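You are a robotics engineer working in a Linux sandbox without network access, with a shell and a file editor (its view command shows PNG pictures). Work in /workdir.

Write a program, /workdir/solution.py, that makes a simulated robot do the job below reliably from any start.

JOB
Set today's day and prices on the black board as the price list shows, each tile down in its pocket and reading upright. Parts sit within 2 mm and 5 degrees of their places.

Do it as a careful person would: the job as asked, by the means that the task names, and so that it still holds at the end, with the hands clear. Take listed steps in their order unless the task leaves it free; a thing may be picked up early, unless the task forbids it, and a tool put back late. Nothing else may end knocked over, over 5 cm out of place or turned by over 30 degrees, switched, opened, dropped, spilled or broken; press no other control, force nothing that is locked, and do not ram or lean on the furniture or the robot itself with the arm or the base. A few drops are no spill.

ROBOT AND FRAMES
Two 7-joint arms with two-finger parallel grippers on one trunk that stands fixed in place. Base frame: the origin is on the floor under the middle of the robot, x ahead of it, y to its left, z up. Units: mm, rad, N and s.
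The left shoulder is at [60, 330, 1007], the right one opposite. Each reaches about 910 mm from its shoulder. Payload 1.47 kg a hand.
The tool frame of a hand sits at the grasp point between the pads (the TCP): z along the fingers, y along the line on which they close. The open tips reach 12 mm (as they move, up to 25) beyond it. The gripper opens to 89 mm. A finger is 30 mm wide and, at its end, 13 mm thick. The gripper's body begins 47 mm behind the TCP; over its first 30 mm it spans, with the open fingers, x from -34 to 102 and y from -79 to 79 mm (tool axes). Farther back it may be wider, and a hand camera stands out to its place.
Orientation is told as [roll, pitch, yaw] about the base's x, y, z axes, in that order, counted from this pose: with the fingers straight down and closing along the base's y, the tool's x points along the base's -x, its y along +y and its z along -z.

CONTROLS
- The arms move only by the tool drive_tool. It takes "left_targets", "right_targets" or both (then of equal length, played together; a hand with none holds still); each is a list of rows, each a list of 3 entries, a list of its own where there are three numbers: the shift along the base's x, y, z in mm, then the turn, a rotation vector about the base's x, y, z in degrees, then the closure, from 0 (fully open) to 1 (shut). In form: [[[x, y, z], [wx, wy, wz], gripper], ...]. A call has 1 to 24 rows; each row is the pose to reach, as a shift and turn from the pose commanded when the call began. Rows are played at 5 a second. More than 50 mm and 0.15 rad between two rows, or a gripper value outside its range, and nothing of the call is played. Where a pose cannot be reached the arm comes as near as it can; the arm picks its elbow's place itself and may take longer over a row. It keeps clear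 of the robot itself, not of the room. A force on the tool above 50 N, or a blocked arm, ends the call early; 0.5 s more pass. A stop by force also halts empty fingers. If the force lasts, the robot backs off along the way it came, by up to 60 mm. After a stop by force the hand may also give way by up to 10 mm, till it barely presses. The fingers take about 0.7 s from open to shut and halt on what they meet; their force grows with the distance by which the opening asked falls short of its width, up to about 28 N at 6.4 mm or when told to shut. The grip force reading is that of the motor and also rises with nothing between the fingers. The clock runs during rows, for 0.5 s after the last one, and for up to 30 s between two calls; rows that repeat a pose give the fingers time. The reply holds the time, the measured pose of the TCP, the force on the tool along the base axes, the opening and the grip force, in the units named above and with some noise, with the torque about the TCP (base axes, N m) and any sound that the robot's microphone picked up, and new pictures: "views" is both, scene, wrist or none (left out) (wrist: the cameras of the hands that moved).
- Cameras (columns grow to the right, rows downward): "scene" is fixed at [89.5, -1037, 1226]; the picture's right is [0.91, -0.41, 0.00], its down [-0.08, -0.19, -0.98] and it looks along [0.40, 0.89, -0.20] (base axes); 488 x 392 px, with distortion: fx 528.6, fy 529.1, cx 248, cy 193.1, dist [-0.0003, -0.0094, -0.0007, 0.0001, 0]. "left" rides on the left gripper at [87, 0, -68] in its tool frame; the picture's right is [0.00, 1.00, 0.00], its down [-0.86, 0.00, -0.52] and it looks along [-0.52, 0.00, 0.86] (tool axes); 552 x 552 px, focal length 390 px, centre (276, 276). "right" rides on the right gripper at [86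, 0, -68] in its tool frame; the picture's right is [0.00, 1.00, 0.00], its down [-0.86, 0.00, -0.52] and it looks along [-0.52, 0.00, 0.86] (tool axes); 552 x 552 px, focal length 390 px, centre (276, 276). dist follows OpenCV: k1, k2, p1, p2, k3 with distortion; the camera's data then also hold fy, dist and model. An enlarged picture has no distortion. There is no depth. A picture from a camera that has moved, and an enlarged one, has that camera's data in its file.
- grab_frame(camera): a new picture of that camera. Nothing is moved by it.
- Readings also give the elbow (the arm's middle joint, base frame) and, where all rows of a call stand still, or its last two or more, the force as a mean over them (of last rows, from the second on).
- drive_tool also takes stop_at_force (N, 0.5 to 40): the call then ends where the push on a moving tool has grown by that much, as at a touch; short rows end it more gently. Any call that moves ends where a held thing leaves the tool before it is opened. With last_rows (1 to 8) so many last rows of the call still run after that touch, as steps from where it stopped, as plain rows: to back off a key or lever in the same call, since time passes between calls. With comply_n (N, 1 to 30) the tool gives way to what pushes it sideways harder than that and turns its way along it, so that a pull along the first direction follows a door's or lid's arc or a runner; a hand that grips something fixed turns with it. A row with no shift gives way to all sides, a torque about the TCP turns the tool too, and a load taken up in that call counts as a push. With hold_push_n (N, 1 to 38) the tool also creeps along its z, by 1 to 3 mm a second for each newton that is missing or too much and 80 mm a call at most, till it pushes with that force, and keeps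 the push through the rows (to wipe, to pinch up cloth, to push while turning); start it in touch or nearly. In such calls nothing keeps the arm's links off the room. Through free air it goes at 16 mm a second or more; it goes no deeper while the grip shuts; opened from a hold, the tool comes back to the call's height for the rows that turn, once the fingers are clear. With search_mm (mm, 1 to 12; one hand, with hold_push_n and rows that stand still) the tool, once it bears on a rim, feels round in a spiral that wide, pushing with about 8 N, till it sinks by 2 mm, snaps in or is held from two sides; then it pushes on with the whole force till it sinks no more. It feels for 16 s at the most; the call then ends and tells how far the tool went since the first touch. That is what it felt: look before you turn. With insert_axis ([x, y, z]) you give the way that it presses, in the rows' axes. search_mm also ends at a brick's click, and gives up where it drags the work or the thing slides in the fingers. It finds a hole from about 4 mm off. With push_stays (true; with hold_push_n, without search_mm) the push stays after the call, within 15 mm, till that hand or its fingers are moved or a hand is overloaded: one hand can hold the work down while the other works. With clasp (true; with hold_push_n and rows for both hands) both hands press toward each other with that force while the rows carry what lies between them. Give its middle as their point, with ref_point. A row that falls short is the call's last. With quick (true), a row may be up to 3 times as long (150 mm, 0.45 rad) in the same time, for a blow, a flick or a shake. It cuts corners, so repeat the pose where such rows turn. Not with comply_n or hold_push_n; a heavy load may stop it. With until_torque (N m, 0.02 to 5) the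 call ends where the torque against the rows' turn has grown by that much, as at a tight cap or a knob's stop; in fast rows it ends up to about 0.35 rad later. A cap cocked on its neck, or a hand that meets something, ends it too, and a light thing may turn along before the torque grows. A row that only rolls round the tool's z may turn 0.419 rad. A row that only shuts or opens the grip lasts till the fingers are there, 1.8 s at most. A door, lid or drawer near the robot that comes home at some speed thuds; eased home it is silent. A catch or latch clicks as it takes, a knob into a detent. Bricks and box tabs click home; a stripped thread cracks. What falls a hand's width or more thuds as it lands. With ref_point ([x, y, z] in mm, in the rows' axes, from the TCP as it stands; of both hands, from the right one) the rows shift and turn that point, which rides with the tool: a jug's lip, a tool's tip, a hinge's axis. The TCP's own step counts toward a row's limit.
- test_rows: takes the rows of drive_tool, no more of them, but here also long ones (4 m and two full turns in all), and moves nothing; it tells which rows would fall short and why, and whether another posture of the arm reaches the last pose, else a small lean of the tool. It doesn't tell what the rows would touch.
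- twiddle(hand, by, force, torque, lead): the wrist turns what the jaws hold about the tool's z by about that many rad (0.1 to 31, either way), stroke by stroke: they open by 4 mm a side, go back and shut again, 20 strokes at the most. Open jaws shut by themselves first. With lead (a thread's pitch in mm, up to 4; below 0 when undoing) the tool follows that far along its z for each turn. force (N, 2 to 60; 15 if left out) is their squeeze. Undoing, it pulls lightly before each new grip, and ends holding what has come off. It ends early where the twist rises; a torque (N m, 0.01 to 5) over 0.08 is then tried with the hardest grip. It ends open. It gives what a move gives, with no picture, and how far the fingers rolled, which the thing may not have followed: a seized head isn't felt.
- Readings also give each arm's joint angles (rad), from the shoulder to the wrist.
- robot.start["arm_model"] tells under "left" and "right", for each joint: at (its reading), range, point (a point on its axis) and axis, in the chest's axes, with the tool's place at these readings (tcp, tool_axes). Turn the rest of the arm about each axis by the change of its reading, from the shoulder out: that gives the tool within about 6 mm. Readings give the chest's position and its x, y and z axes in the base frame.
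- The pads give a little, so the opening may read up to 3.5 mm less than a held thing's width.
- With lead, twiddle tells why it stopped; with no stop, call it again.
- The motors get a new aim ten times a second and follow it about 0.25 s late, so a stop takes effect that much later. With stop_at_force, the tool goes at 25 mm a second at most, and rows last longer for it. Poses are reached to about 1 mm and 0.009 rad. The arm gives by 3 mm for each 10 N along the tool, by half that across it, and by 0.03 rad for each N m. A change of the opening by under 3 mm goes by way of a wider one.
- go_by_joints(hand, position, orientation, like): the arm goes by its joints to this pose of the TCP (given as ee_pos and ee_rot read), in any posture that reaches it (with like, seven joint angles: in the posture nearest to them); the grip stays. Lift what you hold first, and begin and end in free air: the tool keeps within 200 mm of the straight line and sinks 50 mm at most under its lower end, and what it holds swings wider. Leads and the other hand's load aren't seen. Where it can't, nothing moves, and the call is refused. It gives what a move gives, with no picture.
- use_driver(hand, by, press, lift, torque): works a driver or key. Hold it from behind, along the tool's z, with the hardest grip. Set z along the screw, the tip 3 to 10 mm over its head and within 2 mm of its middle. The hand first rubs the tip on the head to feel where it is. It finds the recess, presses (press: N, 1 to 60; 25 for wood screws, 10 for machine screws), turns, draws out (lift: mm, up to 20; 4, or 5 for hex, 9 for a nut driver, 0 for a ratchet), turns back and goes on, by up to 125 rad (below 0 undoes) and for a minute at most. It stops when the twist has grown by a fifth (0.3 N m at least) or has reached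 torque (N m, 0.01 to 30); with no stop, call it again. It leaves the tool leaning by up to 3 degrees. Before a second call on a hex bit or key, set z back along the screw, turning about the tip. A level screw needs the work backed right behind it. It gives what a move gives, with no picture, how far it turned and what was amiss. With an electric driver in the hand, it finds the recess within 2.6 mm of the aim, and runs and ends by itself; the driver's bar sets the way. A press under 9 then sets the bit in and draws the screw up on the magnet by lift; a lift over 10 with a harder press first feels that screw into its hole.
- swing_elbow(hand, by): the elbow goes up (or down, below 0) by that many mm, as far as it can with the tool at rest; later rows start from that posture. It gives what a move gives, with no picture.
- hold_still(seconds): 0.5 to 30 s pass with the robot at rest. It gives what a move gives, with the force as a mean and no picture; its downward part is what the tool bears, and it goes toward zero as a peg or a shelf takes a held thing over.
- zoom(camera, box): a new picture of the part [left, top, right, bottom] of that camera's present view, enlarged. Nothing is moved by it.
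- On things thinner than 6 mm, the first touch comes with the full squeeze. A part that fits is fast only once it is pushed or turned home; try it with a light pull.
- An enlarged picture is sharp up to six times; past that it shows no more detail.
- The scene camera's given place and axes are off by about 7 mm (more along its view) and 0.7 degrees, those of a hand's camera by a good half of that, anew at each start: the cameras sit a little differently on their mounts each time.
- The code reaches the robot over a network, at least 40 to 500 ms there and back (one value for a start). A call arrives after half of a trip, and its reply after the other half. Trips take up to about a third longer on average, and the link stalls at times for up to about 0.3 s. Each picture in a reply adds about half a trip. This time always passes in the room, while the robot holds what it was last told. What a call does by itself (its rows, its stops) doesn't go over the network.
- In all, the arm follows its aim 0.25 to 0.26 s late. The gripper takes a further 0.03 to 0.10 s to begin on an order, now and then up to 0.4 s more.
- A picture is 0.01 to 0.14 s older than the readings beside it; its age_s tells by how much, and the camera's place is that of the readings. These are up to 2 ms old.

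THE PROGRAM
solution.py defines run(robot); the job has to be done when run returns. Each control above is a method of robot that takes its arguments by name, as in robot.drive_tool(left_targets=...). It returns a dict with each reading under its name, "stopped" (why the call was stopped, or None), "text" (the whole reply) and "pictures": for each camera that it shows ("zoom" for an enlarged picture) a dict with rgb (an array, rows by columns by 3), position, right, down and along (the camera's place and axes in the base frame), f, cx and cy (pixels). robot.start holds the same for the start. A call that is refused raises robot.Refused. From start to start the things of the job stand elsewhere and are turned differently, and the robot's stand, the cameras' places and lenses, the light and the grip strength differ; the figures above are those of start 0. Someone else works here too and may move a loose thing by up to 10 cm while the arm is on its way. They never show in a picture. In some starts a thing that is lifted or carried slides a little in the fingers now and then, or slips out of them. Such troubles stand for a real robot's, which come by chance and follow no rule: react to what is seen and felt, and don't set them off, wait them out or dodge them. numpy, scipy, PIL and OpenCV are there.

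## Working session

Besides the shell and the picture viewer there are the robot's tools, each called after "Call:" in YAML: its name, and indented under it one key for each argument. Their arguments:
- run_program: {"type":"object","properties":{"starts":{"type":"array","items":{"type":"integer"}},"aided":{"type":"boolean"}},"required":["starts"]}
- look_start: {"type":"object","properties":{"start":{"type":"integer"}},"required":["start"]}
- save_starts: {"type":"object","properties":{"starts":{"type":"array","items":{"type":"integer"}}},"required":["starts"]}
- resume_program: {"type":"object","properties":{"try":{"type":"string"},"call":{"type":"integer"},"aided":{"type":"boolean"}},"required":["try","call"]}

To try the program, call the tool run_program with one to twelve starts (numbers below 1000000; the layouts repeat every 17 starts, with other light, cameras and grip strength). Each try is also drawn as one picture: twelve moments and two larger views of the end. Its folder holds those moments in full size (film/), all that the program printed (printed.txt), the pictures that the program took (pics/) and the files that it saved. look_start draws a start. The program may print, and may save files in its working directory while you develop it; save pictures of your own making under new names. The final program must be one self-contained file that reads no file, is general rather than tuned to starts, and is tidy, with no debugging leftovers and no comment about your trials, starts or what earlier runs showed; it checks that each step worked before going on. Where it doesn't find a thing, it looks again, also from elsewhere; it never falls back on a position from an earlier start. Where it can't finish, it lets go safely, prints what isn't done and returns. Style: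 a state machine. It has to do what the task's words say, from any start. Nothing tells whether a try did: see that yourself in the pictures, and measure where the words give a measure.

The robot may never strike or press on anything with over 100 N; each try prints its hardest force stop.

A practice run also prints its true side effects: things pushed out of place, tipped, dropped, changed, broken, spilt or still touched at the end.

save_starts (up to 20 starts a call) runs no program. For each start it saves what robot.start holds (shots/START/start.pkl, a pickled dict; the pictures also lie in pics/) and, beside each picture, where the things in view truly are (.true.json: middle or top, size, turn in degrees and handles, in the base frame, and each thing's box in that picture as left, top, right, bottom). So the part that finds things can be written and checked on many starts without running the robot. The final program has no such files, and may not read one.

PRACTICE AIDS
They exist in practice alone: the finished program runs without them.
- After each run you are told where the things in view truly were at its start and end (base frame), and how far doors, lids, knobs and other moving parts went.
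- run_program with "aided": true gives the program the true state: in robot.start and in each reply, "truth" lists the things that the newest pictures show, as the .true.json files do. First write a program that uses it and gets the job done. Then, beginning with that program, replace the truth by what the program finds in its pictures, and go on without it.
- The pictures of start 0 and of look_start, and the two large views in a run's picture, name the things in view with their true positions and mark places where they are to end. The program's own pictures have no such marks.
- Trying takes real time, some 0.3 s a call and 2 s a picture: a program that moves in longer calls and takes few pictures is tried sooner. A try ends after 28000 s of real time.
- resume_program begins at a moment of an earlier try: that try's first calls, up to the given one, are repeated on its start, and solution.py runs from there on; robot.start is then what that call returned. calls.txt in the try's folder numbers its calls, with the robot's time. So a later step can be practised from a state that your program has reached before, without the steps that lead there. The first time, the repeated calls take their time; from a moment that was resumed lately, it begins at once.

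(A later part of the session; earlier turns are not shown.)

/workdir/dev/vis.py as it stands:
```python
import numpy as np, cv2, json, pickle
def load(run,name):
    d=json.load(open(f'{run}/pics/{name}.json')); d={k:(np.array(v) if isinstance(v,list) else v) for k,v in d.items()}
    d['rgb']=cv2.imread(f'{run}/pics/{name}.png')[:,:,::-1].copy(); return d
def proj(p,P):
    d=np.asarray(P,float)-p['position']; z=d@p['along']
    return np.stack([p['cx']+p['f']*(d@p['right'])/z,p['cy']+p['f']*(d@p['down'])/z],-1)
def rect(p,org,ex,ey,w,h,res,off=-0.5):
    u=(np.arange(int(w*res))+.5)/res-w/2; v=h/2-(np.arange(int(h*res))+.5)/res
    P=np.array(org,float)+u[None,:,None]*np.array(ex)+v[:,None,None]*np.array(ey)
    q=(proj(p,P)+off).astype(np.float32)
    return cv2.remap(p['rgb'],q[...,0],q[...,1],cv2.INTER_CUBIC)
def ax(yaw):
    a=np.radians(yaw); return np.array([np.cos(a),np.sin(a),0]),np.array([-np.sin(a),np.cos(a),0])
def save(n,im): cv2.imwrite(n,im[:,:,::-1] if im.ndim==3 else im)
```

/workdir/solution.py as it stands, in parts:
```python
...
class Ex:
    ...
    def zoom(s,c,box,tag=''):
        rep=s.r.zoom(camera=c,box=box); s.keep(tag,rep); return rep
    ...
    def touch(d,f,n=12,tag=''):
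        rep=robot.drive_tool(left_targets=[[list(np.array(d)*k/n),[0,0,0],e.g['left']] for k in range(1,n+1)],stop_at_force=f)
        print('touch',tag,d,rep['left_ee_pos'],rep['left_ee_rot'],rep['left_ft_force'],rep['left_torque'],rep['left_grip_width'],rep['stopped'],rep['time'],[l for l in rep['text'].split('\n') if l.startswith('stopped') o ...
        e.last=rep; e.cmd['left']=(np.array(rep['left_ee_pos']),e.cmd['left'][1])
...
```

View /workdir/dev/r.png

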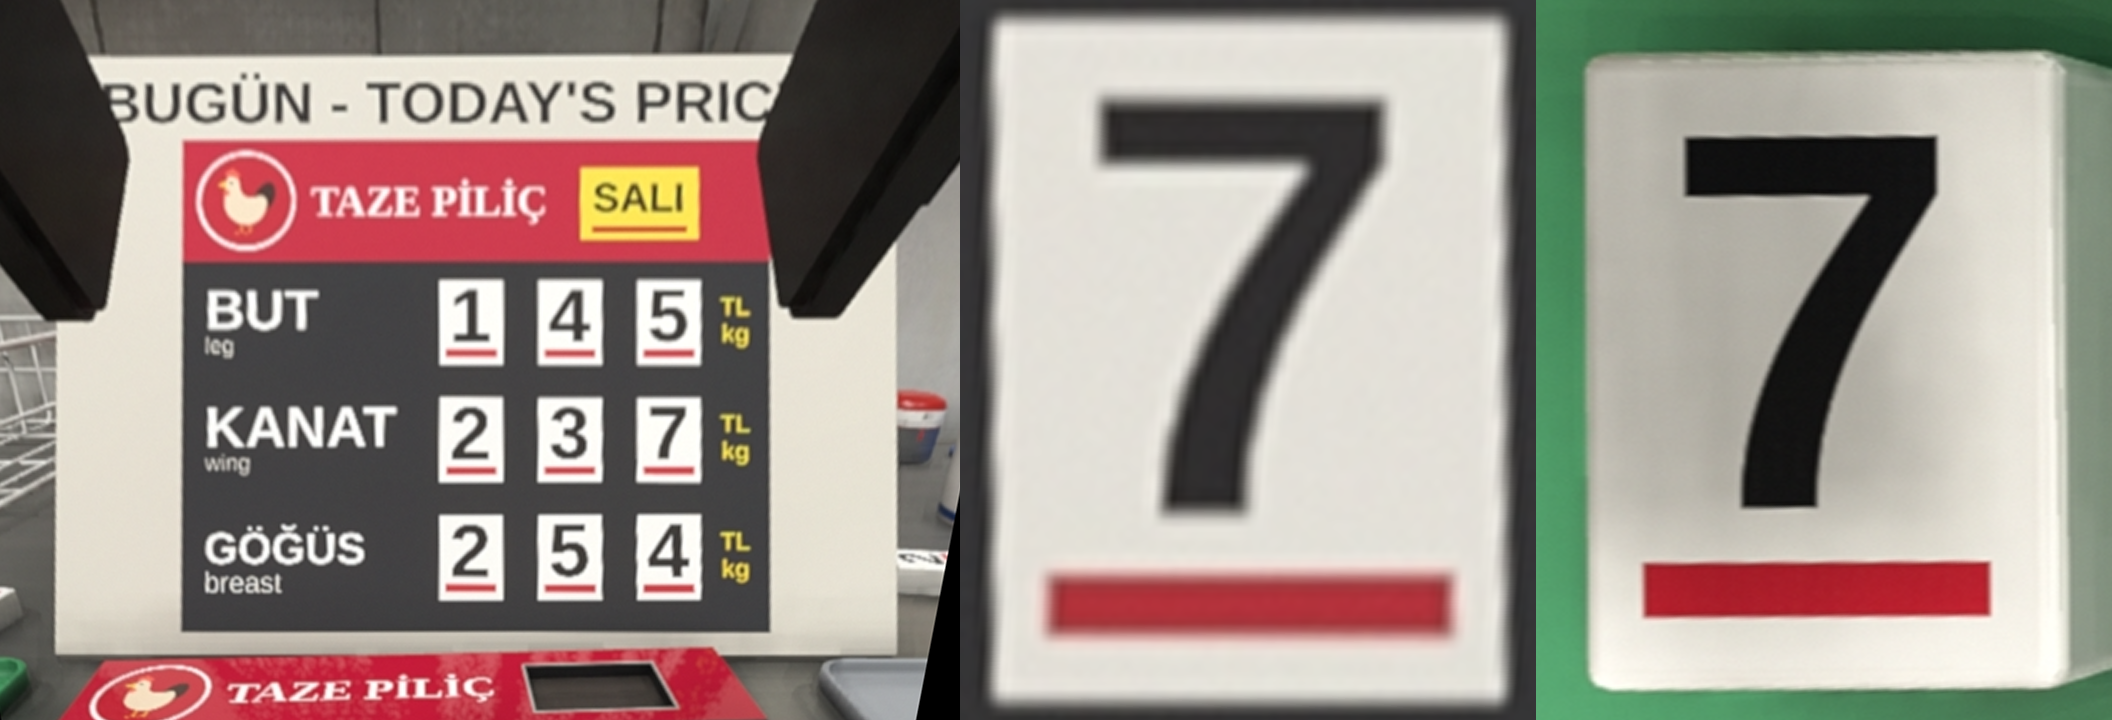

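```bash
mkdir -p /workdir/src; cd /workdir/src; cat > a_model.py <<'E'
"""Set the day and the prices on the black pocket board as the price list shows.

The hand cameras are calibrated on the board's pocket outlines.  The tiles pictured
on the price list are cut out and serve as the templates by which the real tiles are
recognised and measured, on the counter and in the fingers.  A state machine (Job)
then moves one tile at a time and checks every step by picture, grip width or touch.

Units are mm, degrees and N.  A frame is a 4 x 4 matrix in the base frame.  The frame
of a printed thing lies in the middle of its face, x to the right and y up as it reads.
"""
import itertools
from collections import Counter
from dataclasses import dataclass
from enum import Enum, auto
from functools import lru_cache
from typing import NamedTuple

import cv2
import numpy as np
from scipy.ndimage import gaussian_filter, gaussian_filter1d
from scipy.optimize import least_squares
from scipy.spatial.transform import Rotation


# ------------------------------------------------------------------ shapes of the things

class Kind(NamedTuple):
    """A sort of tile."""
    size: tuple         # width and height of its face
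    bar: tuple          # length, thickness and y of its red underline
    listed: float       # how much larger the list prints its lettering


DIGIT = Kind((30.0, 40.0), (21.6, 3.35, -13.7), 1.116)
DAY = Kind((56.0, 34.0), (44.0, 2.8, -11.5), 1.116)
TILE_THICKNESS = 18.0

BOARD_SIZE = (280.0, 235.0)
BOARD_THICKNESS = 19.0
BAND_HEIGHT = 58.0                  # the red band along the board's top
POCKETS = [(78.0, 86.5, DAY)] + [(x, y, DIGIT) for y in (29.5, -26.5, -82.5)
                                 for x in (-2.0, 45.0, 92.0)]
POCKET_DEPTH = 7.0
OUTLINE_EXCESS = 2.55               # a pocket's light outline, over the size of its tile
BLANK_SPOTS = [(x, y) for x in (-100.0, -70.0) for y in (-80.0, -35.0, 10.0)]

LIST_SCALE = 1.05                   # the list pictures the board at this scale
LIST_SLOPE = 60.0
LIST_WIDTH = 420.0
LIST_BELOW, LIST_ABOVE = 142.0, 166.0       # panel below and above the picture's middle

TRAY_SIZE = (250.0, 260.0)
TRAY_RIM, TRAY_FLOOR, RIM_WIDTH = 12.0, 4.0, 8.0
USUAL_COUNTER = 840.0               # where the search for the counter's height begins

FULL_OPENING = 88.7


def tip_depth(opening):
    """How far the finger tips reach beyond the TCP; they swing back as they open."""
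    return float(np.interp(opening, (0, 30, 36, 46, 62, 75, 89),
                           (24.3, 24.8, 24.5, 23.6, 20.8, 17.3, 12.1)))


def finger_boxes(opening):
    """Pads, pad carriers and links as (x, y, z) ranges in the tool frame."""
    half, tip = opening / 2, tip_depth(opening)
    boxes = [((-15, 15), (half, half + 13), (tip - 42, tip)),
             ((-12, 12), (half - 4, half + 34), (tip - 72, tip - 42))]
    return boxes + [(x, (-y[1], -y[0]), z) for x, y, z in boxes]


BODY_BOXES = [((-32, 32), (-52, 52), (-150, -47)),      # housing
              ((-9, 9), (-88, 88), (-95, -50)),         # outer links
              ((-57, -30), (-18, 18), (-130, -83)),     # plug
              ((30, 112), (-16, 16), (-130, -66)),      # camera and bracket
              ((-48, 48), (-48, 48), (-250, -150))]     # wrist


def box_points(box, step):
    """Points on the surface of a box."""
    axes = [np.linspace(a, b, int(np.ceil((b - a) / step)) + 1) for a, b in box]
    points = np.stack(np.meshgrid(*axes), -1).reshape(-1, 3)
    return points[np.isclose(points[..., None], np.array(box)).any((1, 2))]


@lru_cache(maxsize=None)
def hand_points(opening):
    """Points on the fingers and points on the rest of the hand, in the tool frame."""
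    return (np.vstack([box_points(box, 6) for box in finger_boxes(opening)]),
            np.vstack([box_points(box, 14) for box in BODY_BOXES]))


def tile_box(kind):
    width, height = kind.size
    return (-width / 2, width / 2), (-height / 2, height / 2), (-TILE_THICKNESS, 0)


# ------------------------------------------------------------------------------ geometry

def frame(position=(0, 0, 0), yaw=0.0, pitch=0.0, roll=0.0):
    matrix = np.eye(4)
    matrix[:3, :3] = Rotation.from_euler("xyz", (roll, pitch, yaw), degrees=True).as_matrix()
    matrix[:3, 3] = position
    return matrix


def nudged(matrix, twist):
    """The frame shifted and turned in its own axes by (x, y, z, rotation vector)."""
    step = np.eye(4)
    step[:3, :3] = cv2.Rodrigues(np.radians(np.asarray(twist[3:], float)))[0]
    step[:3, 3] = twist[:3]
    return matrix @ step


def placed(matrix, points):
    """Points given in a frame (with or without z), in the base frame."""
    points = np.asarray(points, float)
    return points @ matrix[:3, :points.shape[-1]].T + matrix[:3, 3]


def local(matrix, points):
    return (np.asarray(points, float) - matrix[:3, 3]) @ matrix[:3, :3]


def relative(outer, inner):
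    return np.linalg.solve(outer, inner)


def yaw_of(matrix):
    return float(np.degrees(np.arctan2(matrix[1, 0], matrix[0, 0])))


def tilt_of(matrix):
    return float(np.degrees(np.arccos(np.clip(matrix[2, 2], -1, 1))))


def wrapped(angle):
    return (angle + 180) % 360 - 180


def flat_distance(a, b):
    return float(np.hypot(*(a[:2, 3] - b[:2, 3])))


FINGERS_DOWN = np.diag([-1.0, 1.0, -1.0, 1.0])
SHIFTS, TURNS = np.eye(6)[:3], np.eye(6)[3:]
SLIDING = np.array([*SHIFTS[:2], TURNS[2]])     # the freedoms of a thing on a known level
LEVEL = np.array([*SHIFTS, TURNS[2]])           # ... on an unknown level
FREE = np.eye(6)


class Pose(NamedTuple):
    """A tool pose whose closing line is level.  A positive lean lifts the camera."""
    x: float
    y: float
    z: float
    heading: float
    lean: float = 0.0

    @classmethod
    def of(cls, tool):
        heading = np.degrees(np.arctan2(-tool[0, 1], tool[1, 1]))
        return cls(*tool[:3, 3], heading, np.degrees(np.arctan2(tool[2, 0], -tool[2, 2])))

    @property
    def tool(self):
        return frame(self[:3], self.heading, self.lean) @ FINGERS_DOWN

    def raised(self, by):
        return self._replace(z=self.z + by)


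E
cat > b_vision.py <<'E'
# ------------------------------------------------------------------------------ pictures

def grid(size, scale):
    """x and y of the pixel centres of a flat picture of that size, at scale px/mm."""
    columns, rows = (int(round(side * scale)) for side in size)
    return np.meshgrid((np.arange(columns) - (columns - 1) / 2) / scale,
                       ((rows - 1) / 2 - np.arange(rows)) / scale)


def rectangle(x, y, centre, size, soft):
    """Coverage of a rectangle whose edges are ramps of the width soft."""
    return (np.clip((size[0] / 2 - abs(x - centre[0])) / soft + 0.5, 0, 1)
            * np.clip((size[1] / 2 - abs(y - centre[1])) / soft + 0.5, 0, 1))


class View:
    """A hand camera's picture, with the parts that the robot's own hand hides."""

    def __init__(self, picture, arm):
        self.arm, self.tool = arm, arm.tool
        rgb = np.asarray(picture["rgb"], np.float32)
        self.green, self.white = np.ascontiguousarray(rgb[..., 1]), rgb.min(2)
        self.red = (rgb[..., 0] - rgb[..., 1]) / (rgb[..., 0] + rgb[..., 1] + 20)
        self.lens = np.array([[picture["f"], 0, picture["cx"] - 0.5],
                              [0, picture["f"], picture["cy"] - 0.5], [0, 0, 1]])
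        axes = np.column_stack([picture[name] for name in ("right", "down", "along")])
        self.given = frame(picture["position"])
        self.given[:3, :3] = Rotation.from_matrix(axes).as_matrix()
        self.clear = np.ones(rgb.shape[:2], np.float32)
        for box in finger_boxes(arm.opening):
            self.hide(self.tool, box)

    @property
    def camera(self):
        return nudged(self.given, self.arm.mount)

    def pixels(self, points):
        rays = local(self.camera, points) @ self.lens.T
        return rays[..., :2] / np.maximum(rays[..., 2:], 1.0)

    def on_plane(self, pixels, plane, mount=None):
        """Where the pixels' rays meet a plane, in that plane's x and y."""
        camera = relative(plane, self.camera if mount is None else nudged(self.given, mount))
        rays = np.column_stack([pixels, np.ones(len(pixels))]) @ np.linalg.inv(self.lens).T
        rays = rays @ camera[:3, :3].T
        return camera[:2, 3] - rays[:, :2] * camera[2, 3] / rays[:, 2:]

    def silhouette(self, matrix, box):
        """Mask of the pixels that a box covers."""
        corners = self.pixels(placed(matrix, list(itertools.product(*box))))
        mask = np.zeros(self.clear.shape, np.uint8)
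        hull = cv2.convexHull(np.clip(corners, -2e4, 2e4).round().astype(np.int32))
        return cv2.fillConvexPoly(mask, hull, 1) > 0

    def hide(self, matrix, box):
        self.clear[self.silhouette(matrix, box)] = 0

    def flat(self, layer, plane, size, scale):
        """The layer as it looks on a plane, seen square on."""
        columns, rows = (int(round(side * scale)) for side in size)
        to_plane = np.array([[1, 0, -(columns - 1) / 2], [0, -1, (rows - 1) / 2],
                             [0, 0, scale]])
        warp = self.lens @ relative(self.camera, plane)[:3, [0, 1, 3]] @ to_plane
        return cv2.warpPerspective(layer, warp, (columns, rows),
                                   flags=cv2.INTER_LINEAR | cv2.WARP_INVERSE_MAP)

    def sample(self, layer, points):
        """The layer at the points, NaN where they are hidden or outside the picture."""
        at = self.pixels(points).reshape(len(points), -1, 2).astype(np.float32)
        values = cv2.remap(layer, at, None, cv2.INTER_CUBIC)
        values[cv2.remap(self.clear, at, None, cv2.INTER_LINEAR) < 0.99] = np.nan
        return values.reshape(points.shape[:-1])

    def shows(self, matrix, size):
        """Whether the whole of a face lies in clear view."""
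        ahead = local(self.camera, matrix[:3, 3])[2] > 0
        return ahead and self.flat(self.clear, matrix, size, 0.5).min() > 0.99

    def grain(self, matrix):
        """The size of a pixel, in mm, at the frame's origin."""
        return local(self.camera, matrix[:3, 3])[2] / self.lens[0, 0]


# -------------------------------------------------------------- the board and the price list

def best_match(view, layers, templates, planes, size, scale):
    """Score and frame of the best place for the templates on any of the planes."""
    x, y = grid(size, scale)
    best = (-1.0, None)
    layers = [cv2.GaussianBlur(layer * view.clear, (0, 0), 1.2) for layer in layers]
    for plane in planes:
        score = 0
        for layer, template in zip(layers, templates):
            flat = view.flat(layer, plane, size, scale)
            flat[::2, ::2] += 0.05       # keeps blank areas from matching by chance
            score += cv2.matchTemplate(flat, template.astype(np.float32), cv2.TM_CCOEFF_NORMED)
        row, column = np.unravel_index(score.argmax(), score.shape)
        if score[row, column] / len(layers) > best[0]:
            height, width = templates[0].shape
            patch = np.s_[row:row + height, column:column + width]
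            best = (score[row, column] / len(layers),
                    plane @ frame((x[patch].mean(), y[patch].mean(), 0)))
    return best


def band_template(x, y):
    return rectangle(x, y, (0, (BOARD_SIZE[1] - BAND_HEIGHT) / 2), (BOARD_SIZE[0], BAND_HEIGHT), 4)


def spot_board(view, height):
    """A rough frame of the board, from its red band and its pocket outlines."""
    x, y = grid(np.add(BOARD_SIZE, 10), 0.4)
    outlines = sum(rectangle(x, y, place, np.add(kind.size, 6), 4)
                   - rectangle(x, y, place, np.add(kind.size, -1), 4) for *place, kind in POCKETS)
    thin = cv2.morphologyEx(view.white, cv2.MORPH_TOPHAT, np.ones((5, 5)))
    layers = np.clip(thin / 40, 0, 1), np.clip(view.red * 3, 0, 1)
    middle = view.on_plane(view.lens[None, :2, 2], frame((0, 0, height)))[0]
    planes = [frame((*middle, height), yaw) for yaw in range(0, 360, 3)]
    return best_match(view, layers, (outlines, band_template(x, y)), planes, (900, 900), 0.4)[1]


def spot_list(view, board):
    """A rough frame of the list's picture, which leans on the counter behind the board."""
    x, y = (axis / LIST_SCALE for axis in grid(np.multiply(BOARD_SIZE, LIST_SCALE), 0.4))
    cells = sum(rectangle(x, y, place, kind.size, 4) for *place, kind in POCKETS)
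    layers = view.green / 255, np.clip(view.red * 3, 0, 1)
    foot = board[:3, 3] - (0, 0, BOARD_THICKNESS)
    planes = [frame(foot + (behind, 0, 0), yaw, roll=LIST_SLOPE) @ frame((0, LIST_BELOW, 0))
              for behind in range(100, 340, 12) for yaw in range(-114, -65, 6)]
    return best_match(view, layers, (cells, band_template(x, y)), planes, (900, 330), 0.4)[1]


def outline(pockets, excess, scale=1.0):
    """Points along the sides of the pockets, with their outward normals."""
    points, normals = [], []
    for *place, kind in pockets:
        for normal in np.array([(1, 0), (-1, 0), (0, 1), (0, -1)]):
            for share in np.linspace(-0.38, 0.38, 5):
                points.append(place + np.add(kind.size, excess) * (normal / 2 + share * normal[::-1]))
                normals.append(normal)
    return np.array(points) * scale, np.array(normals, float)


def trace(view, plane, points, normals, reach, ridge):
    """Search across an outline for a light line (ridge) or for a light-to-dark edge.

    Returns the indices of the points where one was found, and its pixels there."""
    step, blur = 0.1, max(0.6, 0.9 * view.grain(plane))
    rim = int(2.5 * blur / step)
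    across = np.arange(-round(reach / step) - rim, round(reach / step) + rim + 1) * step
    strips = (points[:, None, None] + across[:, None, None] * normals[:, None, None]
              + np.linspace(-2, 2, 5)[:, None] * normals[:, None, None, ::-1])
    profile = view.sample(view.white if ridge else view.green, placed(plane, strips)).mean(2)
    order = 2 if ridge else 1
    response = -gaussian_filter1d(profile, blur / step, 1, order, truncate=2.5 + ridge)
    response = np.nan_to_num(response[:, rim:-rim]) * (blur / step) ** order
    peak = response.argmax(1)
    found = np.flatnonzero((response.max(1) > 5) & (peak > 0) & (peak < response.shape[1] - 1))
    on_line = points + across[rim + peak, None] * normals
    return found, view.pixels(placed(plane, on_line[found]))


def fit_outline(views, plane, lines, freedoms, reaches, ridge=True, calibrate=()):
    """Fit a printed outline to the views, and with it the camera mounts of those arms.

    Returns the frame, the share of the visible outline that fits, and its point count."""
    points, normals = lines
    doubt = np.array([4, 4, 4, 0.5, 0.5, 0.5])      # of a camera's mount as it is given
    count = len(freedoms)
    for reach in reaches:
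        traced = [(view, *trace(view, plane, points, normals, reach, ridge)) for view in views]
        if sum(len(found) for _, found, _ in traced) < 6:
            return plane, 0.0, 0

        def misfit(values):
            mounts = dict(zip(calibrate, values[count:].reshape(-1, 6)))
            moved = nudged(plane, values[:count] @ freedoms)
            gaps = [((view.on_plane(pixels, moved, mounts.get(view.arm)) - points[found])
                     * normals[found]).sum(1) for view, found, pixels in traced]
            return np.concatenate([*gaps, 0.02 * values[:count],
                                   *(0.2 * mount / doubt for mount in mounts.values())])

        first = np.concatenate([np.zeros(count), *(arm.mount for arm in calibrate)])
        fit = least_squares(misfit, first, loss="soft_l1", f_scale=0.05 + 0.08 * reach, max_nfev=40)
        plane = nudged(plane, fit.x[:count] @ freedoms)
        for arm, mount in zip(calibrate, fit.x[count:].reshape(-1, 6)):
            arm.mount = mount
    good = int((abs(fit.fun[:-len(first)]) < 0.6).sum())
    visible = sum(np.isfinite(view.sample(view.green, placed(plane, points))).sum() for view in views)
    return plane, good / max(visible, 1), good


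# ---------------------------------------------------------------------------------- tiles

FACE_SCALE = 2.5        # px/mm of the face templates
FACE_MARGIN = 4.4       # the rounded rim of a tile, both sides together, is left out


class Face:
    """The print of a tile: ink from 0 (paper) to 1."""

    def __init__(self, kind, lettering):
        self.kind = kind
        self.size = np.subtract(kind.size, FACE_MARGIN)
        self.x, self.y = grid(self.size, FACE_SCALE)
        length, thickness, bar_y = kind.bar
        self.lettered = self.y > bar_y + thickness / 2 + 1.5
        bar = rectangle(self.x, self.y, (0, bar_y), (length, thickness), 0.9)
        self.ink = lettering * self.lettered + 0.95 * bar

    @classmethod
    def from_list(cls, view, cell, kind):
        size = np.subtract(kind.size, FACE_MARGIN) * kind.listed
        print_ = view.flat(view.green, cell, size, FACE_SCALE / kind.listed)
        dark, paper = np.percentile(print_, (3, 70))
        return cls(kind, np.clip((paper - print_) / max(paper - dark, 1.0), 0, 1))

    def likeness(self, other):
        if other.kind != self.kind:
            return 0.0
        a, b = (gaussian_filter(face.ink, 1.5)[self.lettered] for face in (self, other))
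        return float(np.corrcoef(a, b)[0, 1])

    @lru_cache(maxsize=None)
    def bases(self, blur):
        """Orthonormal bases for shading alone and for the print under any shading and focus."""
        ink = [gaussian_filter(self.ink, blur * FACE_SCALE, order, mode="nearest")
               for order in ((0, 0), (0, 2), (2, 0), (1, 1))]
        shading = [np.ones_like(self.x), self.x, self.y]
        columns = shading + ink + [ink[0] * self.x, ink[0] * self.y]
        basis = np.linalg.qr(np.column_stack([column.ravel() for column in columns]))[0]
        return basis[:, :3], basis

    def misfit(self, view, matrix, blur):
        """What the print leaves unexplained there; its squares sum to 1 if it explains nothing."""
        flat = view.flat(view.green, matrix, self.size, FACE_SCALE)
        flat = cv2.GaussianBlur(flat, (0, 0), blur * FACE_SCALE, borderType=cv2.BORDER_REPLICATE)
        shading, basis = self.bases(round(float(np.hypot(blur, 0.5 * view.grain(matrix))), 1))
        flat = flat.ravel() - shading @ (shading.T @ flat.ravel())
        return (flat - basis @ (basis.T @ flat)) / max(np.linalg.norm(flat), 1.0)

    def align(self, view, matrix, freedoms, doubts, blurs=(1.6, 0.6)):
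        """Fit the face's frame to a view.  Returns the unexplained share and the frame."""
        values = np.zeros(len(freedoms))
        steps = np.where(abs(freedoms[:, :3]).any(1), 0.3, 1.0)
        for blur in blurs:
            def misfit(at):
                return self.misfit(view, nudged(matrix, at @ freedoms), blur)

            for _ in range(10):
                gaps = misfit(values)
                slopes = np.column_stack([misfit(values + step) - misfit(values - step)
                                          for step in np.diag(steps)]) / (2 * steps)
                prior = np.diag((gaps @ gaps + 1e-3) / 150 / np.square(doubts))
                change = -np.linalg.solve(slopes.T @ slopes + prior, slopes.T @ gaps + prior @ values)
                values += change / max(1.0, abs(change / steps).max() / 12)
                if abs(change / steps).max() < 0.1:
                    break
        gaps = misfit(values)
        return float(gaps @ gaps), nudged(matrix, values @ freedoms)


@dataclass(eq=False)
class Tile:
    frame: np.ndarray
    kind: Kind
    face: Face = None       # the listed face that it shows, None if it shows none of them
    misfit: float = 1.0
    grain: float = 9.0      # pixel size of the view that it was measured in


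def underlines(view, height, behind):
    """Middle, direction and length of each short red bar, taken to lie at that height."""
    plane = frame((0, 0, height))
    thin = cv2.morphologyEx(cv2.GaussianBlur(view.red, (0, 0), 0.7), cv2.MORPH_TOPHAT,
                            np.ones((25, 25)))
    red = (np.minimum(thin, view.red) > 0.13) & (view.clear > 0) & ~behind
    count, labels, stats, _ = cv2.connectedComponentsWithStats(red.astype(np.uint8))
    for label in range(1, count):
        if not 12 < stats[label, cv2.CC_STAT_AREA] < 6000:
            continue
        rows, columns = np.nonzero(labels == label)
        points = view.on_plane(np.column_stack([columns, rows]), plane)
        spread, axes = np.linalg.eigh(np.cov(points.T))
        thickness, length = np.sqrt(12 * abs(spread))
        if 14 < length < 60 and thickness < 0.33 * length:
            yield points.mean(0), np.degrees(np.arctan2(axes[1, 1], axes[0, 1])), length


def spot_tiles(view, faces, height, behind):
    """The face-up tiles in a view.  behind masks what cannot be a tile."""
    tiles = []
    for middle, direction, length in underlines(view, height, behind):
        kind = min((DIGIT, DAY), key=lambda kind: abs(np.log(length / kind.bar[0])))
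        guesses = [frame((*middle, height), direction + turn) @ frame((0, -kind.bar[2], 0))
                   for turn in (0, 180)]
        guesses = [guess for guess in guesses if view.shows(guess, np.subtract(kind.size, 3))]
        pairs = [(face, guess) for face in faces if face.kind == kind for guess in guesses]
        pairs.sort(key=lambda pair: np.square(pair[0].misfit(view, pair[1], 1.6)).sum())
        fits = [(*face.align(view, guess, FREE, (8, 8, 12, 1.5, 1.5, 10)), face)
                for face, guess in pairs[:3]]
        if fits:
            misfit, matrix, face = min(fits, key=lambda fit: fit[0])
            if misfit < ANY_TILE and abs(matrix[2, 3] - height) < 45:
                listed = face if misfit < SAME_FACE else None
                tiles.append(Tile(matrix, kind, listed, misfit, view.grain(matrix)))
    return tiles


SAME_FACE = 0.09        # unexplained share up to which a tile shows a listed face
ANY_TILE = 0.7          # ... and up to which it is a tile at all


E
cd ../dev; cat > offl.py <<'E'
import sys,json,glob,pickle,time
import numpy as np, cv2
exec(open('/workdir/src/a_model.py').read()); exec(open('/workdir/src/b_vision.py').read())
from vis import load,save
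class FA:
    def __init__(s): s.mount=np.zeros(6); s.opening=88.7; s.tool=np.eye(4)
CAM=np.eye(4); CAM[:3,:3]=np.column_stack([[0,1,0],[-.855,0,-.5186],[-.5186,0,.855]]); CAM[:3,3]=[87,0,-68]
def mkview(p,arm,opening=88.7):
    c=np.eye(4); c[:3,:3]=np.column_stack([p['right'],p['down'],p['along']]); c[:3,3]=p['position']
    arm.tool=c@np.linalg.inv(CAM); arm.opening=opening
    return View(p,arm)
def desc(m): return f"{m[0,3]:.1f} {m[1,3]:.1f} {m[2,3]:.1f} yaw {yaw_of(m):.1f} tilt {tilt_of(m):.1f}"
np.set_printoptions(suppress=True,linewidth=200,precision=2)
E
cat > t5.py <<'E'
from offl import *
L=outline(POCKETS,OUTLINE_EXCESS)
for s in range(17):
    d=pickle.load(open(f'../shots/{s}/start.pkl','rb'))
    tr=[t for t in json.load(open(f'../shots/{s}/pics/000_left.true.json'))['things'] if 'board' in t['name']][0]
    out=f"{s} {tr['centre']} {tr['yaw']}"
    for h in('left','right'):
        t=time.time(); v=mkview(d['pictures'][h],FA()); b=spot_board(v,859)
        b,sh,n=fit_outline([v],b,L,LEVEL,(8,5,2.5))
        out+=f" | {desc(b)} {sh:.2f} {n}"
    print(out,round(time.time()-t,1))
E
python3 t5.py
```

```text
0 [646.0, 113.0, 849.0] -87.0 | 638.7 113.9 861.6 yaw -87.3 tilt 0.0 0.99 198 | 204.2 -78.4 879.5 yaw -89.6 tilt 0.0 0.17 7 1.9
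1 [661.0, -32.0, 849.0] -94.0 | 663.3 -32.9 874.0 yaw -94.2 tilt 0.0 0.84 146 | 649.6 -75.5 868.0 yaw -94.5 tilt 0.0 0.57 114 2.0
2 [597.0, 28.0, 849.0] 88.0 | 599.5 25.6 867.3 yaw 87.3 tilt 0.0 0.88 175 | 164.8 -125.2 859.0 yaw -90.0 tilt 0.0 0.00 0 1.4
3 [591.0, 36.0, 849.0] -90.0 | 591.3 38.1 867.4 yaw -90.0 tilt 0.0 0.96 172 | 595.3 38.6 855.7 yaw -89.9 tilt 0.0 0.94 133 1.6
4 [669.0, 63.0, 849.0] 96.0 | 666.9 61.7 856.1 yaw 95.9 tilt 0.0 0.95 191 | 327.8 -470.9 860.6 yaw -89.7 tilt 0.0 0.14 28 1.6
5 [635.0, -33.0, 849.0] -93.0 | 631.4 -29.2 863.7 yaw -92.3 tilt 0.0 0.99 164 | 629.7 -85.1 859.7 yaw -92.9 tilt 0.0 0.60 120 1.8
6 [587.0, 133.0, 849.0] -95.0 | 586.0 135.0 853.3 yaw -95.5 tilt 0.0 0.95 191 | 586.9 132.7 860.7 yaw -95.9 tilt 0.0 0.86 66 2.1
7 [642.0, 2.0, 849.0] -89.0 | 648.7 1.5 861.4 yaw -89.1 tilt 0.0 0.91 150 | 650.6 -53.6 855.4 yaw -89.5 tilt 0.0 0.53 106 2.1
8 [622.0, 45.0, 849.0] -90.0 | 620.1 41.4 857.6 yaw -90.3 tilt 0.0 0.98 196 | 471.8 -709.5 791.9 yaw -0.0 tilt 0.0 0.56 10 1.8
9 [616.0, 229.0, 849.0] -89.0 | 623.3 227.1 850.6 yaw -89.6 tilt 0.0 0.97 194 | 822.3 -456.1 854.1 yaw -4.2 tilt 0.0 0.04 9 1.8
10 [679.0, 85.0, 849.0] -89.0 | 677.2 83.2 860.3 yaw -89.7 tilt 0.0 0.94 188 | 525.1 -409.4 878.0 yaw 90.1 tilt 0.0 0.19 32 1.8
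11 [671.0, 31.0, 849.0] -95.0 | 666.8 33.0 867.2 yaw -95.2 tilt 0.0 0.88 157 | 668.0 -54.4 852.0 yaw -94.0 tilt 0.0 0.30 60 1.9
12 [624.0, 87.0, 849.0] -90.0 | 623.6 94.1 856.6 yaw -88.9 tilt 0.0 0.95 191 | 604.8 11.2 864.9 yaw -155.3 tilt 0.0 0.04 6 2.0
13 [628.0, 174.0, 849.0] -90.0 | 626.3 164.8 858.3 yaw -90.4 tilt 0.0 0.93 185 | 330.8 -145.5 862.7 yaw -77.8 tilt 0.0 0.04 7 2.0
14 [593.0, 39.0, 849.0] -90.0 | 596.2 39.8 852.2 yaw -90.3 tilt 0.0 0.92 170 | 594.2 43.9 855.4 yaw -89.0 tilt 0.0 0.97 145 1.9
15 [676.0, 81.0, 849.0] -85.0 | 673.6 81.7 869.4 yaw -84.7 tilt 0.0 0.99 199 | 147.9 -675.5 859.0 yaw -90.0 tilt 0.0 0.00 0 2.1
16 [611.0, 35.0, 849.0] -86.0 | 619.1 30.1 851.6 yaw -85.7 tilt 0.0 0.96 187 | 613.1 41.7 865.0 yaw -85.6 tilt 0.0 0.94 135 2.2
```

```bash
cd /workdir/src; cat > c_arm.py <<'E'
# ---------------------------------------------------------------------------------- arms

class Dropped(Exception):
    """The tile has left the fingers."""


class Stuck(Exception):
    """A hand could not get to where it was sent."""


class Arm:
    """One arm: its reach, its latest readings and its motions."""

    ROW_MM, ROW_DEGREES = 36.0, 7.0

    def __init__(self, robot, name):
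        self.robot, self.name = robot, name
        self.side = 1 if name == "left" else -1
        model = robot.start["arm_model"][name]
        points, last_axis = np.array(model["point"]), np.array(model["axis"][6])
        hand = np.array(model["tcp"]) - points[4]
        self.shoulder = robot.start["chest position"] + points[0] @ robot.start["chest axes"]
        self.span = np.linalg.norm(np.diff(points[[0, 3, 4]], axis=0), axis=1).sum()
        self.hand_length = abs(hand @ last_axis)
        self.wrist_offset = np.linalg.norm(np.cross(hand, last_axis))
        self.spin = -np.sign(hand @ last_axis)
        self.mount = np.zeros(6)        # correction of the camera's place on the hand
        self.closure = 0.0
        self.held_width = None
        self.read(robot.start)
        self.aim = self.tool            # the commanded frame, as far as it is known

    def read(self, reply):
        roll, pitch, yaw = np.degrees(reply[f"{self.name}_ee_rot"])
        self.tool = frame(reply[f"{self.name}_ee_pos"], yaw, pitch, roll) @ FINGERS_DOWN
        self.opening = reply[f"{self.name}_grip_width"]
        self.last_joint = np.degrees(reply[f"{self.name}_joint angles"][6])

    @property
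    def pose(self):
        return Pose.of(self.aim)

    def bearing(self, x, y):
        return np.degrees(np.arctan2(y - self.shoulder[1], x - self.shoulder[0]))

    def turn(self, pose):
        """The wrist's turn; its stops lie at 0 and 360, with the camera toward the shoulder."""
        return (pose.heading - self.bearing(pose.x, pose.y)) % 360

    def spare_reach(self, pose):
        heading, lean = np.radians(pose[3:])
        along = np.array([-np.sin(lean) * np.cos(heading), -np.sin(lean) * np.sin(heading),
                          -np.cos(lean)])
        flange = np.array(pose[:3]) - self.hand_length * along - self.shoulder
        axial = flange @ along
        radial = np.sqrt(max(flange @ flange - axial ** 2, 0.0))
        return self.span - np.hypot(axial, radial - self.wrist_offset)

    def effort(self, pose):
        """A cost that grows near the limits of the arm and is infinite beyond them."""
        spare, from_stop = self.spare_reach(pose), 180 - abs(self.turn(pose) - 180)
        if spare < 4 or from_stop < 8:
            return np.inf
        return (max(0.0, 30 - spare) / 14) ** 2 + (max(0.0, 25 - from_stop) / 14) ** 2

    def path(self, goals, start=None):
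        """Poses, one row apart, through the goals; the wrist keeps between its stops."""
        turn = self.turn(start or self.pose)
        if start is None:
            start, by_joint = self.pose, 180 + self.spin * self.last_joint
            turn = by_joint + wrapped(turn - by_joint)
        poses, here = [], np.array(start._replace(heading=turn))
        for goal in goals:
            there = np.array(goal._replace(heading=self.turn(goal)))
            line = np.linspace(here, there, 41)
            line[:, 3] += self.bearing(line[:, 0], line[:, 1])
            steps = np.diff(line, axis=0)
            rows = 40 * max(np.linalg.norm(steps[:, :3], axis=1).max() / self.ROW_MM,
                            np.linalg.norm(steps[:, 3:], axis=1).max() / self.ROW_DEGREES)
            pace = np.cumsum([0.4, *np.ones(int(np.ceil(rows))), 0.4])
            for share in pace / pace[-1]:
                x, y, z, turn, lean = here + share * (there - here)
                poses.append(Pose(x, y, z, turn + self.bearing(x, y), lean))
            here = there
        return poses

    def rows(self, poses):
        tools = [pose.tool for pose in poses]
        turns = Rotation.from_matrix([tool[:3, :3] @ self.aim[:3, :3].T for tool in tools])
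        return {f"{self.name}_targets": [
            [(tool[:3, 3] - self.aim[:3, 3]).tolist(), turn.tolist(), self.closure]
            for tool, turn in zip(tools, turns.as_rotvec(degrees=True))]}

    def can_follow(self, poses):
        """Ask the controller whether it could drive through these poses."""
        picks = np.unique(np.linspace(0, len(poses) - 1, 24).round().astype(int))
        try:
            reply = self.robot.test_rows(**self.rows([poses[index] for index in picks]))
        except self.robot.Refused:
            return True
        return "would fall short" not in reply["text"]

    def play(self, poses, **options):
        """Drive through the poses.  Returns False if the arm was stopped or fell short."""
        for first in range(0, len(poses), 24):
            part = poses[first:first + 24]
            reply = self.robot.drive_tool(**self.rows(part), **options)
            self.read(reply)
            error = relative(part[-1].tool, self.tool)
            arrived = (not reply["stopped"] and "out of reach" not in reply["text"]
                       and np.linalg.norm(error[:3, 3]) < 3)
            self.aim = self.tool
            if arrived:     # most of the difference is the joints' own scatter
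                turn = Rotation.from_matrix(error[:3, :3]).as_rotvec(degrees=True)
                self.aim = nudged(part[-1].tool, 0.3 * np.concatenate([error[:3, 3], turn]))
            if self.held_width and self.opening < self.held_width - 5:
                self.held_width = None
                raise Dropped
            if not arrived:
                return False
        return True

    def drive(self, *goals):
        if not self.play(self.path(goals)):
            raise Stuck(f"the {self.name} hand did not get to {np.round(goals[-1])}")

    def rise(self, by):
        """Go straight up, as far as the arm can."""
        self.play(self.path([self.pose.raised(by)]))

    def lower(self, goal, slow, force=4.0):
        """Go down to the goal, slowly over the last mm.  Returns True if it touched first."""
        start = self.pose
        height = max(start.z - goal.z, 1.0)
        slow = min(slow, height)
        heights = [*np.linspace(height, slow, 2 + int((height - slow) / 12))[1:],
                   *np.linspace(slow, 0, 2 + min(int(slow / 1.1), 15))[1:]]
        return not self.play([goal.raised(up) for up in heights], stop_at_force=force)

    def feel_in(self, radius):
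        """Bearing on a rim, feel round for the hole and push into it."""
        self.play([self.pose] * 3, hold_push_n=6, search_mm=radius, insert_axis=[0, 0, -1])

    def set_opening(self, opening):
        """Choose the opening that the fingers take during the next motion."""
        self.closure = float(np.clip(1 - opening / FULL_OPENING, 0, 1))

    def work_fingers(self, opening):
        self.held_width = None
        self.set_opening(opening)
        self.play([self.pose] * 4)

    def look(self, box=None):
        """A new picture from the hand's camera, or of a part of its view."""
        reply = (self.robot.grab_frame(camera=self.name) if box is None
                 else self.robot.zoom(camera=self.name, box=[float(edge) for edge in box]))
        return View(reply["pictures"][self.name if box is None else "zoom"], self)


E
cat > d_room.py <<'E'
# --------------------------------------------------------------------- what is known so far

CAMERA_AT = np.array([87.0, 0.0, -68.0])        # in the tool frame
CAMERA_ALONG = np.array([-0.52, 0.0, 0.855])
LOOK_HEIGHT = 50.0      # from where a tile is looked at, above the pose that grips it
CARRY_HEIGHT = 24.0     # of a carried tile's underside above the board


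def view_pose(point, heading, lean, distance):
    """The pose at which the hand's camera looks at the point from that distance."""
    ahead = placed(Pose(0, 0, 0, heading, lean).tool, CAMERA_AT + distance * CAMERA_ALONG)
    return Pose(*(point - ahead), heading, lean)


class Room:
    """The board, the list, the trays and the tiles, as last seen."""

    def __init__(self):
        self.board = self.sheet = None      # frames of the board and of the list's picture
        self.wanted = []                    # the listed face for each pocket
        self.trays, self.tiles = [], []

    @property
    def counter(self):
        return self.board[2, 3] - BOARD_THICKNESS

    def seat(self, pocket):
        """The frame of a tile that sits in that pocket."""
        return self.board @ frame((*POCKETS[pocket][:2], TILE_THICKNESS - POCKET_DEPTH))

    def on_pocket(self, pocket):
        """The tiles that lie in or across that pocket."""
        half = np.divide(POCKETS[pocket][2].size, 2) + 3
        return [tile for tile in self.tiles
                if (abs(local(self.seat(pocket), placed(tile.frame, tile_points(tile.kind)))[:, :2])
                    < half).all(1).any()]

    def sits_in(self, tile, pocket):
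        offset = relative(self.seat(pocket), tile.frame)
        return (tile.face is self.wanted[pocket] and np.hypot(*offset[:2, 3]) < 3
                and abs(offset[2, 3]) < 2.5 and abs(yaw_of(offset)) < 4 and tilt_of(offset) < 5)

    def open_pockets(self):
        return [pocket for pocket in range(len(POCKETS))
                if not any(self.sits_in(tile, pocket) for tile in self.tiles)]

    def loose_tiles(self):
        return [tile for tile in self.tiles
                if not any(self.sits_in(tile, pocket) for pocket in range(len(POCKETS)))]

    def over_board(self, matrix):
        return bool((abs(local(self.board, matrix[:3, 3])[:2]) < np.divide(BOARD_SIZE, 2)).all())

    def move_board(self, board):
        """Take a new frame for the board; the tiles on it go along."""
        for tile in self.tiles:
            if self.over_board(tile.frame):
                tile.frame = board @ relative(self.board, tile.frame)
        self.board = board

    def blocks(self, skip):
        """Top frame and size of everything low that stands on the counter."""
        blocks = [(tile.frame, tile.kind.size) for tile in self.tiles if tile is not skip]
        for tray in self.trays:
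            x, y = np.subtract(TRAY_SIZE, RIM_WIDTH) / 2
            blocks.append((tray @ frame((0, 0, TRAY_FLOOR - TRAY_RIM)), TRAY_SIZE))
            for side in (-1, 1):
                blocks.append((tray @ frame((side * x, 0, 0)), (RIM_WIDTH, TRAY_SIZE[1])))
                blocks.append((tray @ frame((0, side * y, 0)), (TRAY_SIZE[0], RIM_WIDTH)))
        return blocks + [(self.board, BOARD_SIZE)]

    def low_gap(self, points, skip=None):
        """The least distance from the points to the counter and the low things on it."""
        gap = points[:, 2].min() - self.counter
        points = points[points[:, 2] < self.counter + 70]
        if len(points):
            middle = points.mean(0)
            radius = np.linalg.norm(points - middle, axis=1).max()
            for top, size in self.blocks(skip):
                if np.linalg.norm(top[:3, 3] - middle) < radius + np.hypot(*size) / 2 + 20:
                    near = local(top, points)
                    beside = (abs(near[:, :2]) - np.divide(size, 2)).max(1)
                    gap = min(gap, np.maximum(beside, near[:, 2]).min())
        return gap

    def high_gap(self, points, tcp):
        """The least distance to the list, and to the unmapped clutter that flanks it."""
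        if self.sheet is None:
            return np.inf
        x, y, z = local(self.sheet, points).T
        to_list = np.maximum.reduce([abs(x) - LIST_WIDTH / 2, z,
                                     points[:, 2] - placed(self.sheet, (0, LIST_ABOVE))[2]])
        foot = frame(placed(self.sheet, (0, -LIST_BELOW)), yaw_of(self.sheet))
        _, behind, above = local(foot, points).T
        limit = max(80.0, local(foot, tcp)[1] + 65)
        return min(to_list.min(), np.maximum(limit - behind, above - 200).min())

    def gaps(self, pose, opening, skip=None, load=()):
        """Clearance of the hand and its load from the low things and from the high ones."""
        fingers, body = (placed(pose.tool, part) for part in hand_points(round(opening)))
        points = np.vstack([fingers, placed(pose.tool, np.reshape(load, (-1, 3)))])
        return (min(self.low_gap(points, skip), self.low_gap(body, skip) - 4),
                self.high_gap(np.vstack([points, body]), pose[:3]))

    def is_free(self, arm, pose, load=()):
        """Whether the hand may pass through that pose, with its fingers at any opening."""
        if arm.spare_reach(pose) < 2:
            return False
        if self.board is None:
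            return True
        low, high = self.gaps(pose, 40 if len(load) else 60, load=load)
        return low > 3 and high > 8

    def route(self, arm, goal, load=(), start=None):
        """Goals that lead the hand there: straight on, or turning over open counter."""
        here = start or arm.pose
        routes = [[goal]]
        if self.board is not None:
            top = max(here.z, goal.z)
            x = self.board[0, 3] - 50
            middle = (here.y + goal.y) / 2
            for z in (top, top + 40):
                for y in np.linspace(middle, arm.shoulder[1], 3):
                    ends = [Pose(x, y, z, arm.turn(end) + arm.bearing(x, y), end.lean)
                            for end in (here, goal)]
                    routes += [[ends[0], goal], [ends[1], goal], [*ends, goal]]
        for goals in routes:
            if all(self.is_free(arm, pose, load) for pose in arm.path(goals, start)[1:-1]):
                return goals
        return None

    def absorb(self, views):
        """Bring the tiles up to date with these views.  Returns the tiles that they show."""
        faces, shown = list(dict.fromkeys(self.wanted)), {}
        for view in views:
            panel = ((-LIST_WIDTH / 2, LIST_WIDTH / 2), (-LIST_BELOW + 22, LIST_ABOVE), (-1, 0))
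            for new in spot_tiles(view, faces, self.counter + 22, view.silhouette(self.sheet, panel)):
                known = min((tile for tile in self.tiles if tile.kind == new.kind),
                            key=lambda tile: flat_distance(tile.frame, new.frame), default=None)
                if known is None or flat_distance(known.frame, new.frame) > 16:
                    self.tiles.append(new)
                    shown[new] = new.quality
                elif new.quality > shown.get(known, known.quality if new.face is None else -np.inf):
                    known.update(new)
                    shown[known] = new.quality
                else:
                    shown.setdefault(known, new.quality)
        self.tiles = [tile for tile in self.tiles if tile in shown
                      or sum(view.shows(tile.frame, tile.kind.size) for view in views) < 2]
        return [tile for tile, quality in shown.items() if quality == tile.quality]


# ------------------------------------------------------------------------------ planning

SEAT_GRIP, DEEP_GRIP = 8.5, 13.0    # how far the finger tips reach down a tile's sides
SEAT_SLACK = 3.6                    # how far the fingers may open between seated tiles
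SEAT_LEANS = range(-20, 36, 5)
FETCH_LEANS = range(-20, 66, 5)


@lru_cache(maxsize=None)
def pad_offset(lean, depth, width):
    """The TCP's place, toward the camera and up, that centres the pads on a tile's sides."""
    x, z = np.meshgrid(np.linspace(-15, 15, 61), tip_depth(width) - np.linspace(0, 30, 61))
    sin, cos = np.sin(np.radians(lean)), np.cos(np.radians(lean))
    along, up = x * cos + z * sin, x * sin - z * cos
    top = up.min() + depth
    return -along[up < top].mean(), -top


class Grip(NamedTuple):
    """A way to hold a tile."""
    arm: Arm
    kind: Kind
    quarter: int        # the hand's heading in quarter turns from the tile's own
    lean: float
    depth: float
    slack: float = SEAT_SLACK

    @property
    def width(self):
        return self.kind.size[1 - self.quarter % 2]

    def pose(self, tile_frame):
        heading = yaw_of(tile_frame) + 90 * self.quarter
        along, up = pad_offset(self.lean, self.depth, self.width)
        x, y, z = tile_frame[:3, 3]
        return Pose(x - along * np.cos(np.radians(heading)), y - along * np.sin(np.radians(heading)),
                    z + up, heading, self.lean)

    def effort(self, tile_frame):
        pose = self.pose(tile_frame)
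        return max(self.arm.effort(pose), self.arm.effort(pose.raised(LOOK_HEIGHT)))


class Move(NamedTuple):
    """One carry of a tile: into a pocket or, with pocket None, to a spot for a new grip."""
    tile: Tile
    grip: Grip
    goal: np.ndarray
    pocket: int = None


class Planner:
    """Chooses the next tile, the hand, the grip and, where needed, a stop on the way."""

    def __init__(self, room, arms):
        self.room, self.arms = room, arms

    def cost(self, grip, tile_frame, tile):
        """What it costs to hold the tile there with that grip and to open the fingers."""
        effort = grip.effort(tile_frame)
        if effort == np.inf:
            return np.inf
        low, high = self.room.gaps(grip.pose(tile_frame), grip.width + grip.slack, skip=tile)
        if low < 0.3 or high < 12:
            return np.inf
        return effort + 0.4 * max(0.0, 2 - low) + (max(0.0, 30 - high) / 15) ** 2

    def grips(self, kind, leans, depth):
        for arm, quarter, lean in itertools.product(self.arms, range(4), leans):
            yield (lean / (18 if lean > 0 else 12)) ** 2, Grip(arm, kind, quarter, lean, depth)

    def pick_up(self, tile, grip):
        """The cost of picking the tile up, and the grip with the opening that suits."""
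        if grip[:4] not in tile.failed and (grip.quarter % 2, grip.depth) not in tile.failed:
            for slack, extra in ((12.0, 0.0), (7.0, 0.7), (SEAT_SLACK, 2.5)):
                cost = self.cost(grip._replace(slack=slack), tile.frame, tile)
                if cost < np.inf:
                    return cost + extra, grip._replace(slack=slack)
        return np.inf, grip

    def seatings(self, tile, pocket):
        """The grips with which the tile can go into the pocket, with their costs."""
        costs = [(bias + self.cost(grip, self.room.seat(pocket), tile), grip)
                 for bias, grip in self.grips(tile.kind, SEAT_LEANS, SEAT_GRIP)]
        return [(cost, grip) for cost, grip in costs if cost < np.inf]

    def direct(self, tile, pocket):
        options = [(np.inf, None)]
        for cost, grip in self.seatings(tile, pocket):
            more, grip = self.pick_up(tile, grip)
            options.append((cost + more, Move(tile, grip, self.room.seat(pocket), pocket)))
        return min(options, key=lambda option: option[0])

    def spots(self, tile):
        """Frames for the tile on the free, flat part of the board."""
        others = [other for other in self.room.tiles if other is not tile]
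        for place in BLANK_SPOTS:
            spot = self.room.board @ frame((*place, TILE_THICKNESS))
            if all(flat_distance(spot, other.frame) > 64 for other in others):
                yield from (spot @ frame(yaw=yaw) for yaw in range(0, 360, 15))

    def via_spot(self, tile, pocket=None):
        """The first of two moves: to a spot from which a new grip reaches the pocket."""
        fetches = []
        for depth, extra in ((DEEP_GRIP, 0.0), (SEAT_GRIP, 1.0)):
            for bias, grip in self.grips(tile.kind, FETCH_LEANS, depth):
                cost, grip = self.pick_up(tile, grip)
                fetches += [(cost + extra + bias / 2, grip)] * int(cost < np.inf)
        seatings = [] if pocket is None else self.seatings(tile, pocket)
        options = []
        for spot in self.spots(tile):
            legs = [min(((cost + grip.effort(spot), grip) for cost, grip in choices),
                        key=lambda leg: leg[0], default=(np.inf, None))
                    for choices in ([fetches] if pocket is None else [fetches, seatings])]
            options.append((sum(cost for cost, _ in legs), spot, [grip for _, grip in legs]))
        for cost, spot, grips in sorted(options, key=lambda option: option[0]):
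            if cost < np.inf and all(self.cost(grip._replace(slack=12.0), spot, tile) < np.inf
                                     for grip in grips):
                return Move(tile, grips[0], spot)
        return None

    def next_move(self, busy_arm):
        room = self.room
        pairs = [(tile, pocket) for pocket in room.open_pockets() for tile in room.loose_tiles()
                 if tile.face is room.wanted[pocket] and set(room.on_pocket(pocket)) <= {tile}]
        options = []
        for tile, pocket in pairs:
            cost, move = self.direct(tile, pocket)
            if cost < (np.inf if room.over_board(tile.frame) else 6):
                options.append((cost + 2 * (move.grip.arm is not busy_arm)
                                - 20 * room.over_board(tile.frame), move))
        if options:
            return min(options, key=lambda option: option[0])[1]
        in_the_way = [(tile, None) for pocket in room.open_pockets()
                      for tile in room.on_pocket(pocket) if tile in room.loose_tiles()]
        moves = itertools.chain((self.via_spot(*pair) for pair in pairs),
                                (self.direct(*pair)[1] for pair in pairs),
                                (self.via_spot(*pair) for pair in in_the_way))
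        return next((move for move in moves if move), None)


E
cat > e_job.py <<'E'
# ----------------------------------------------------------------------- the state machine

class State(Enum):
    FIND_BOARD = auto()
    READ_LIST = auto()
    CALIBRATE = auto()
    SURVEY = auto()
    PLAN = auto()
    APPROACH = auto()
    INSPECT = auto()
    GRASP = auto()
    CARRY = auto()
    INSERT = auto()
    SET_DOWN = auto()
    RELEASE = auto()
    RECOVER = auto()
    VERIFY = auto()
    FINISH = auto()
    DONE = auto()


class Job:
    """Each state is a method that does one step, checks it and returns the next state."""

    LIMITS = {State.PLAN: 90, State.SURVEY: 6, State.RECOVER: 20, State.VERIFY: 6,
              State.CARRY: 90, State.FIND_BOARD: 6, State.READ_LIST: 3, State.CALIBRATE: 3}

    def __init__(self, robot):
        self.robot = robot
        self.arms = [Arm(robot, name) for name in ("left", "right")]
        self.room = Room()
        self.planner = Planner(self.room, self.arms)
        self.visits = Counter()
        self.arm = None         # the arm at work; the other one is parked
        self.move = None
        self.in_hand = None     # the carried tile's frame in the tool frame
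        self.attempts = 0       # at the pocket, with the present grip
        self.verified = False

    def run(self):
        state = State.FIND_BOARD
        while state is not State.DONE:
            self.visits[state] += 1
            if self.visits[state] > self.LIMITS.get(state, np.inf):
                print(f"Giving up: {state.name} was tried too often.")
                state = State.FINISH
            dbg(self, state.name)  # DEV
            try:
                state = getattr(self, state.name.lower())()
            except Dropped:
                print("The tile slipped out of the fingers.")
                state = State.RECOVER
            except (Stuck, self.robot.Refused) as trouble:
                print(f"{state.name}: {trouble}")
                state = State.RECOVER if self.room.tiles else state

    # ---- moving and looking

    @property
    def load(self):
        """Points on the carried tile, in the tool frame."""
        holding = self.arm and self.arm.held_width
        return placed(self.in_hand, tile_points(self.move.tile.kind)) if holding else ()

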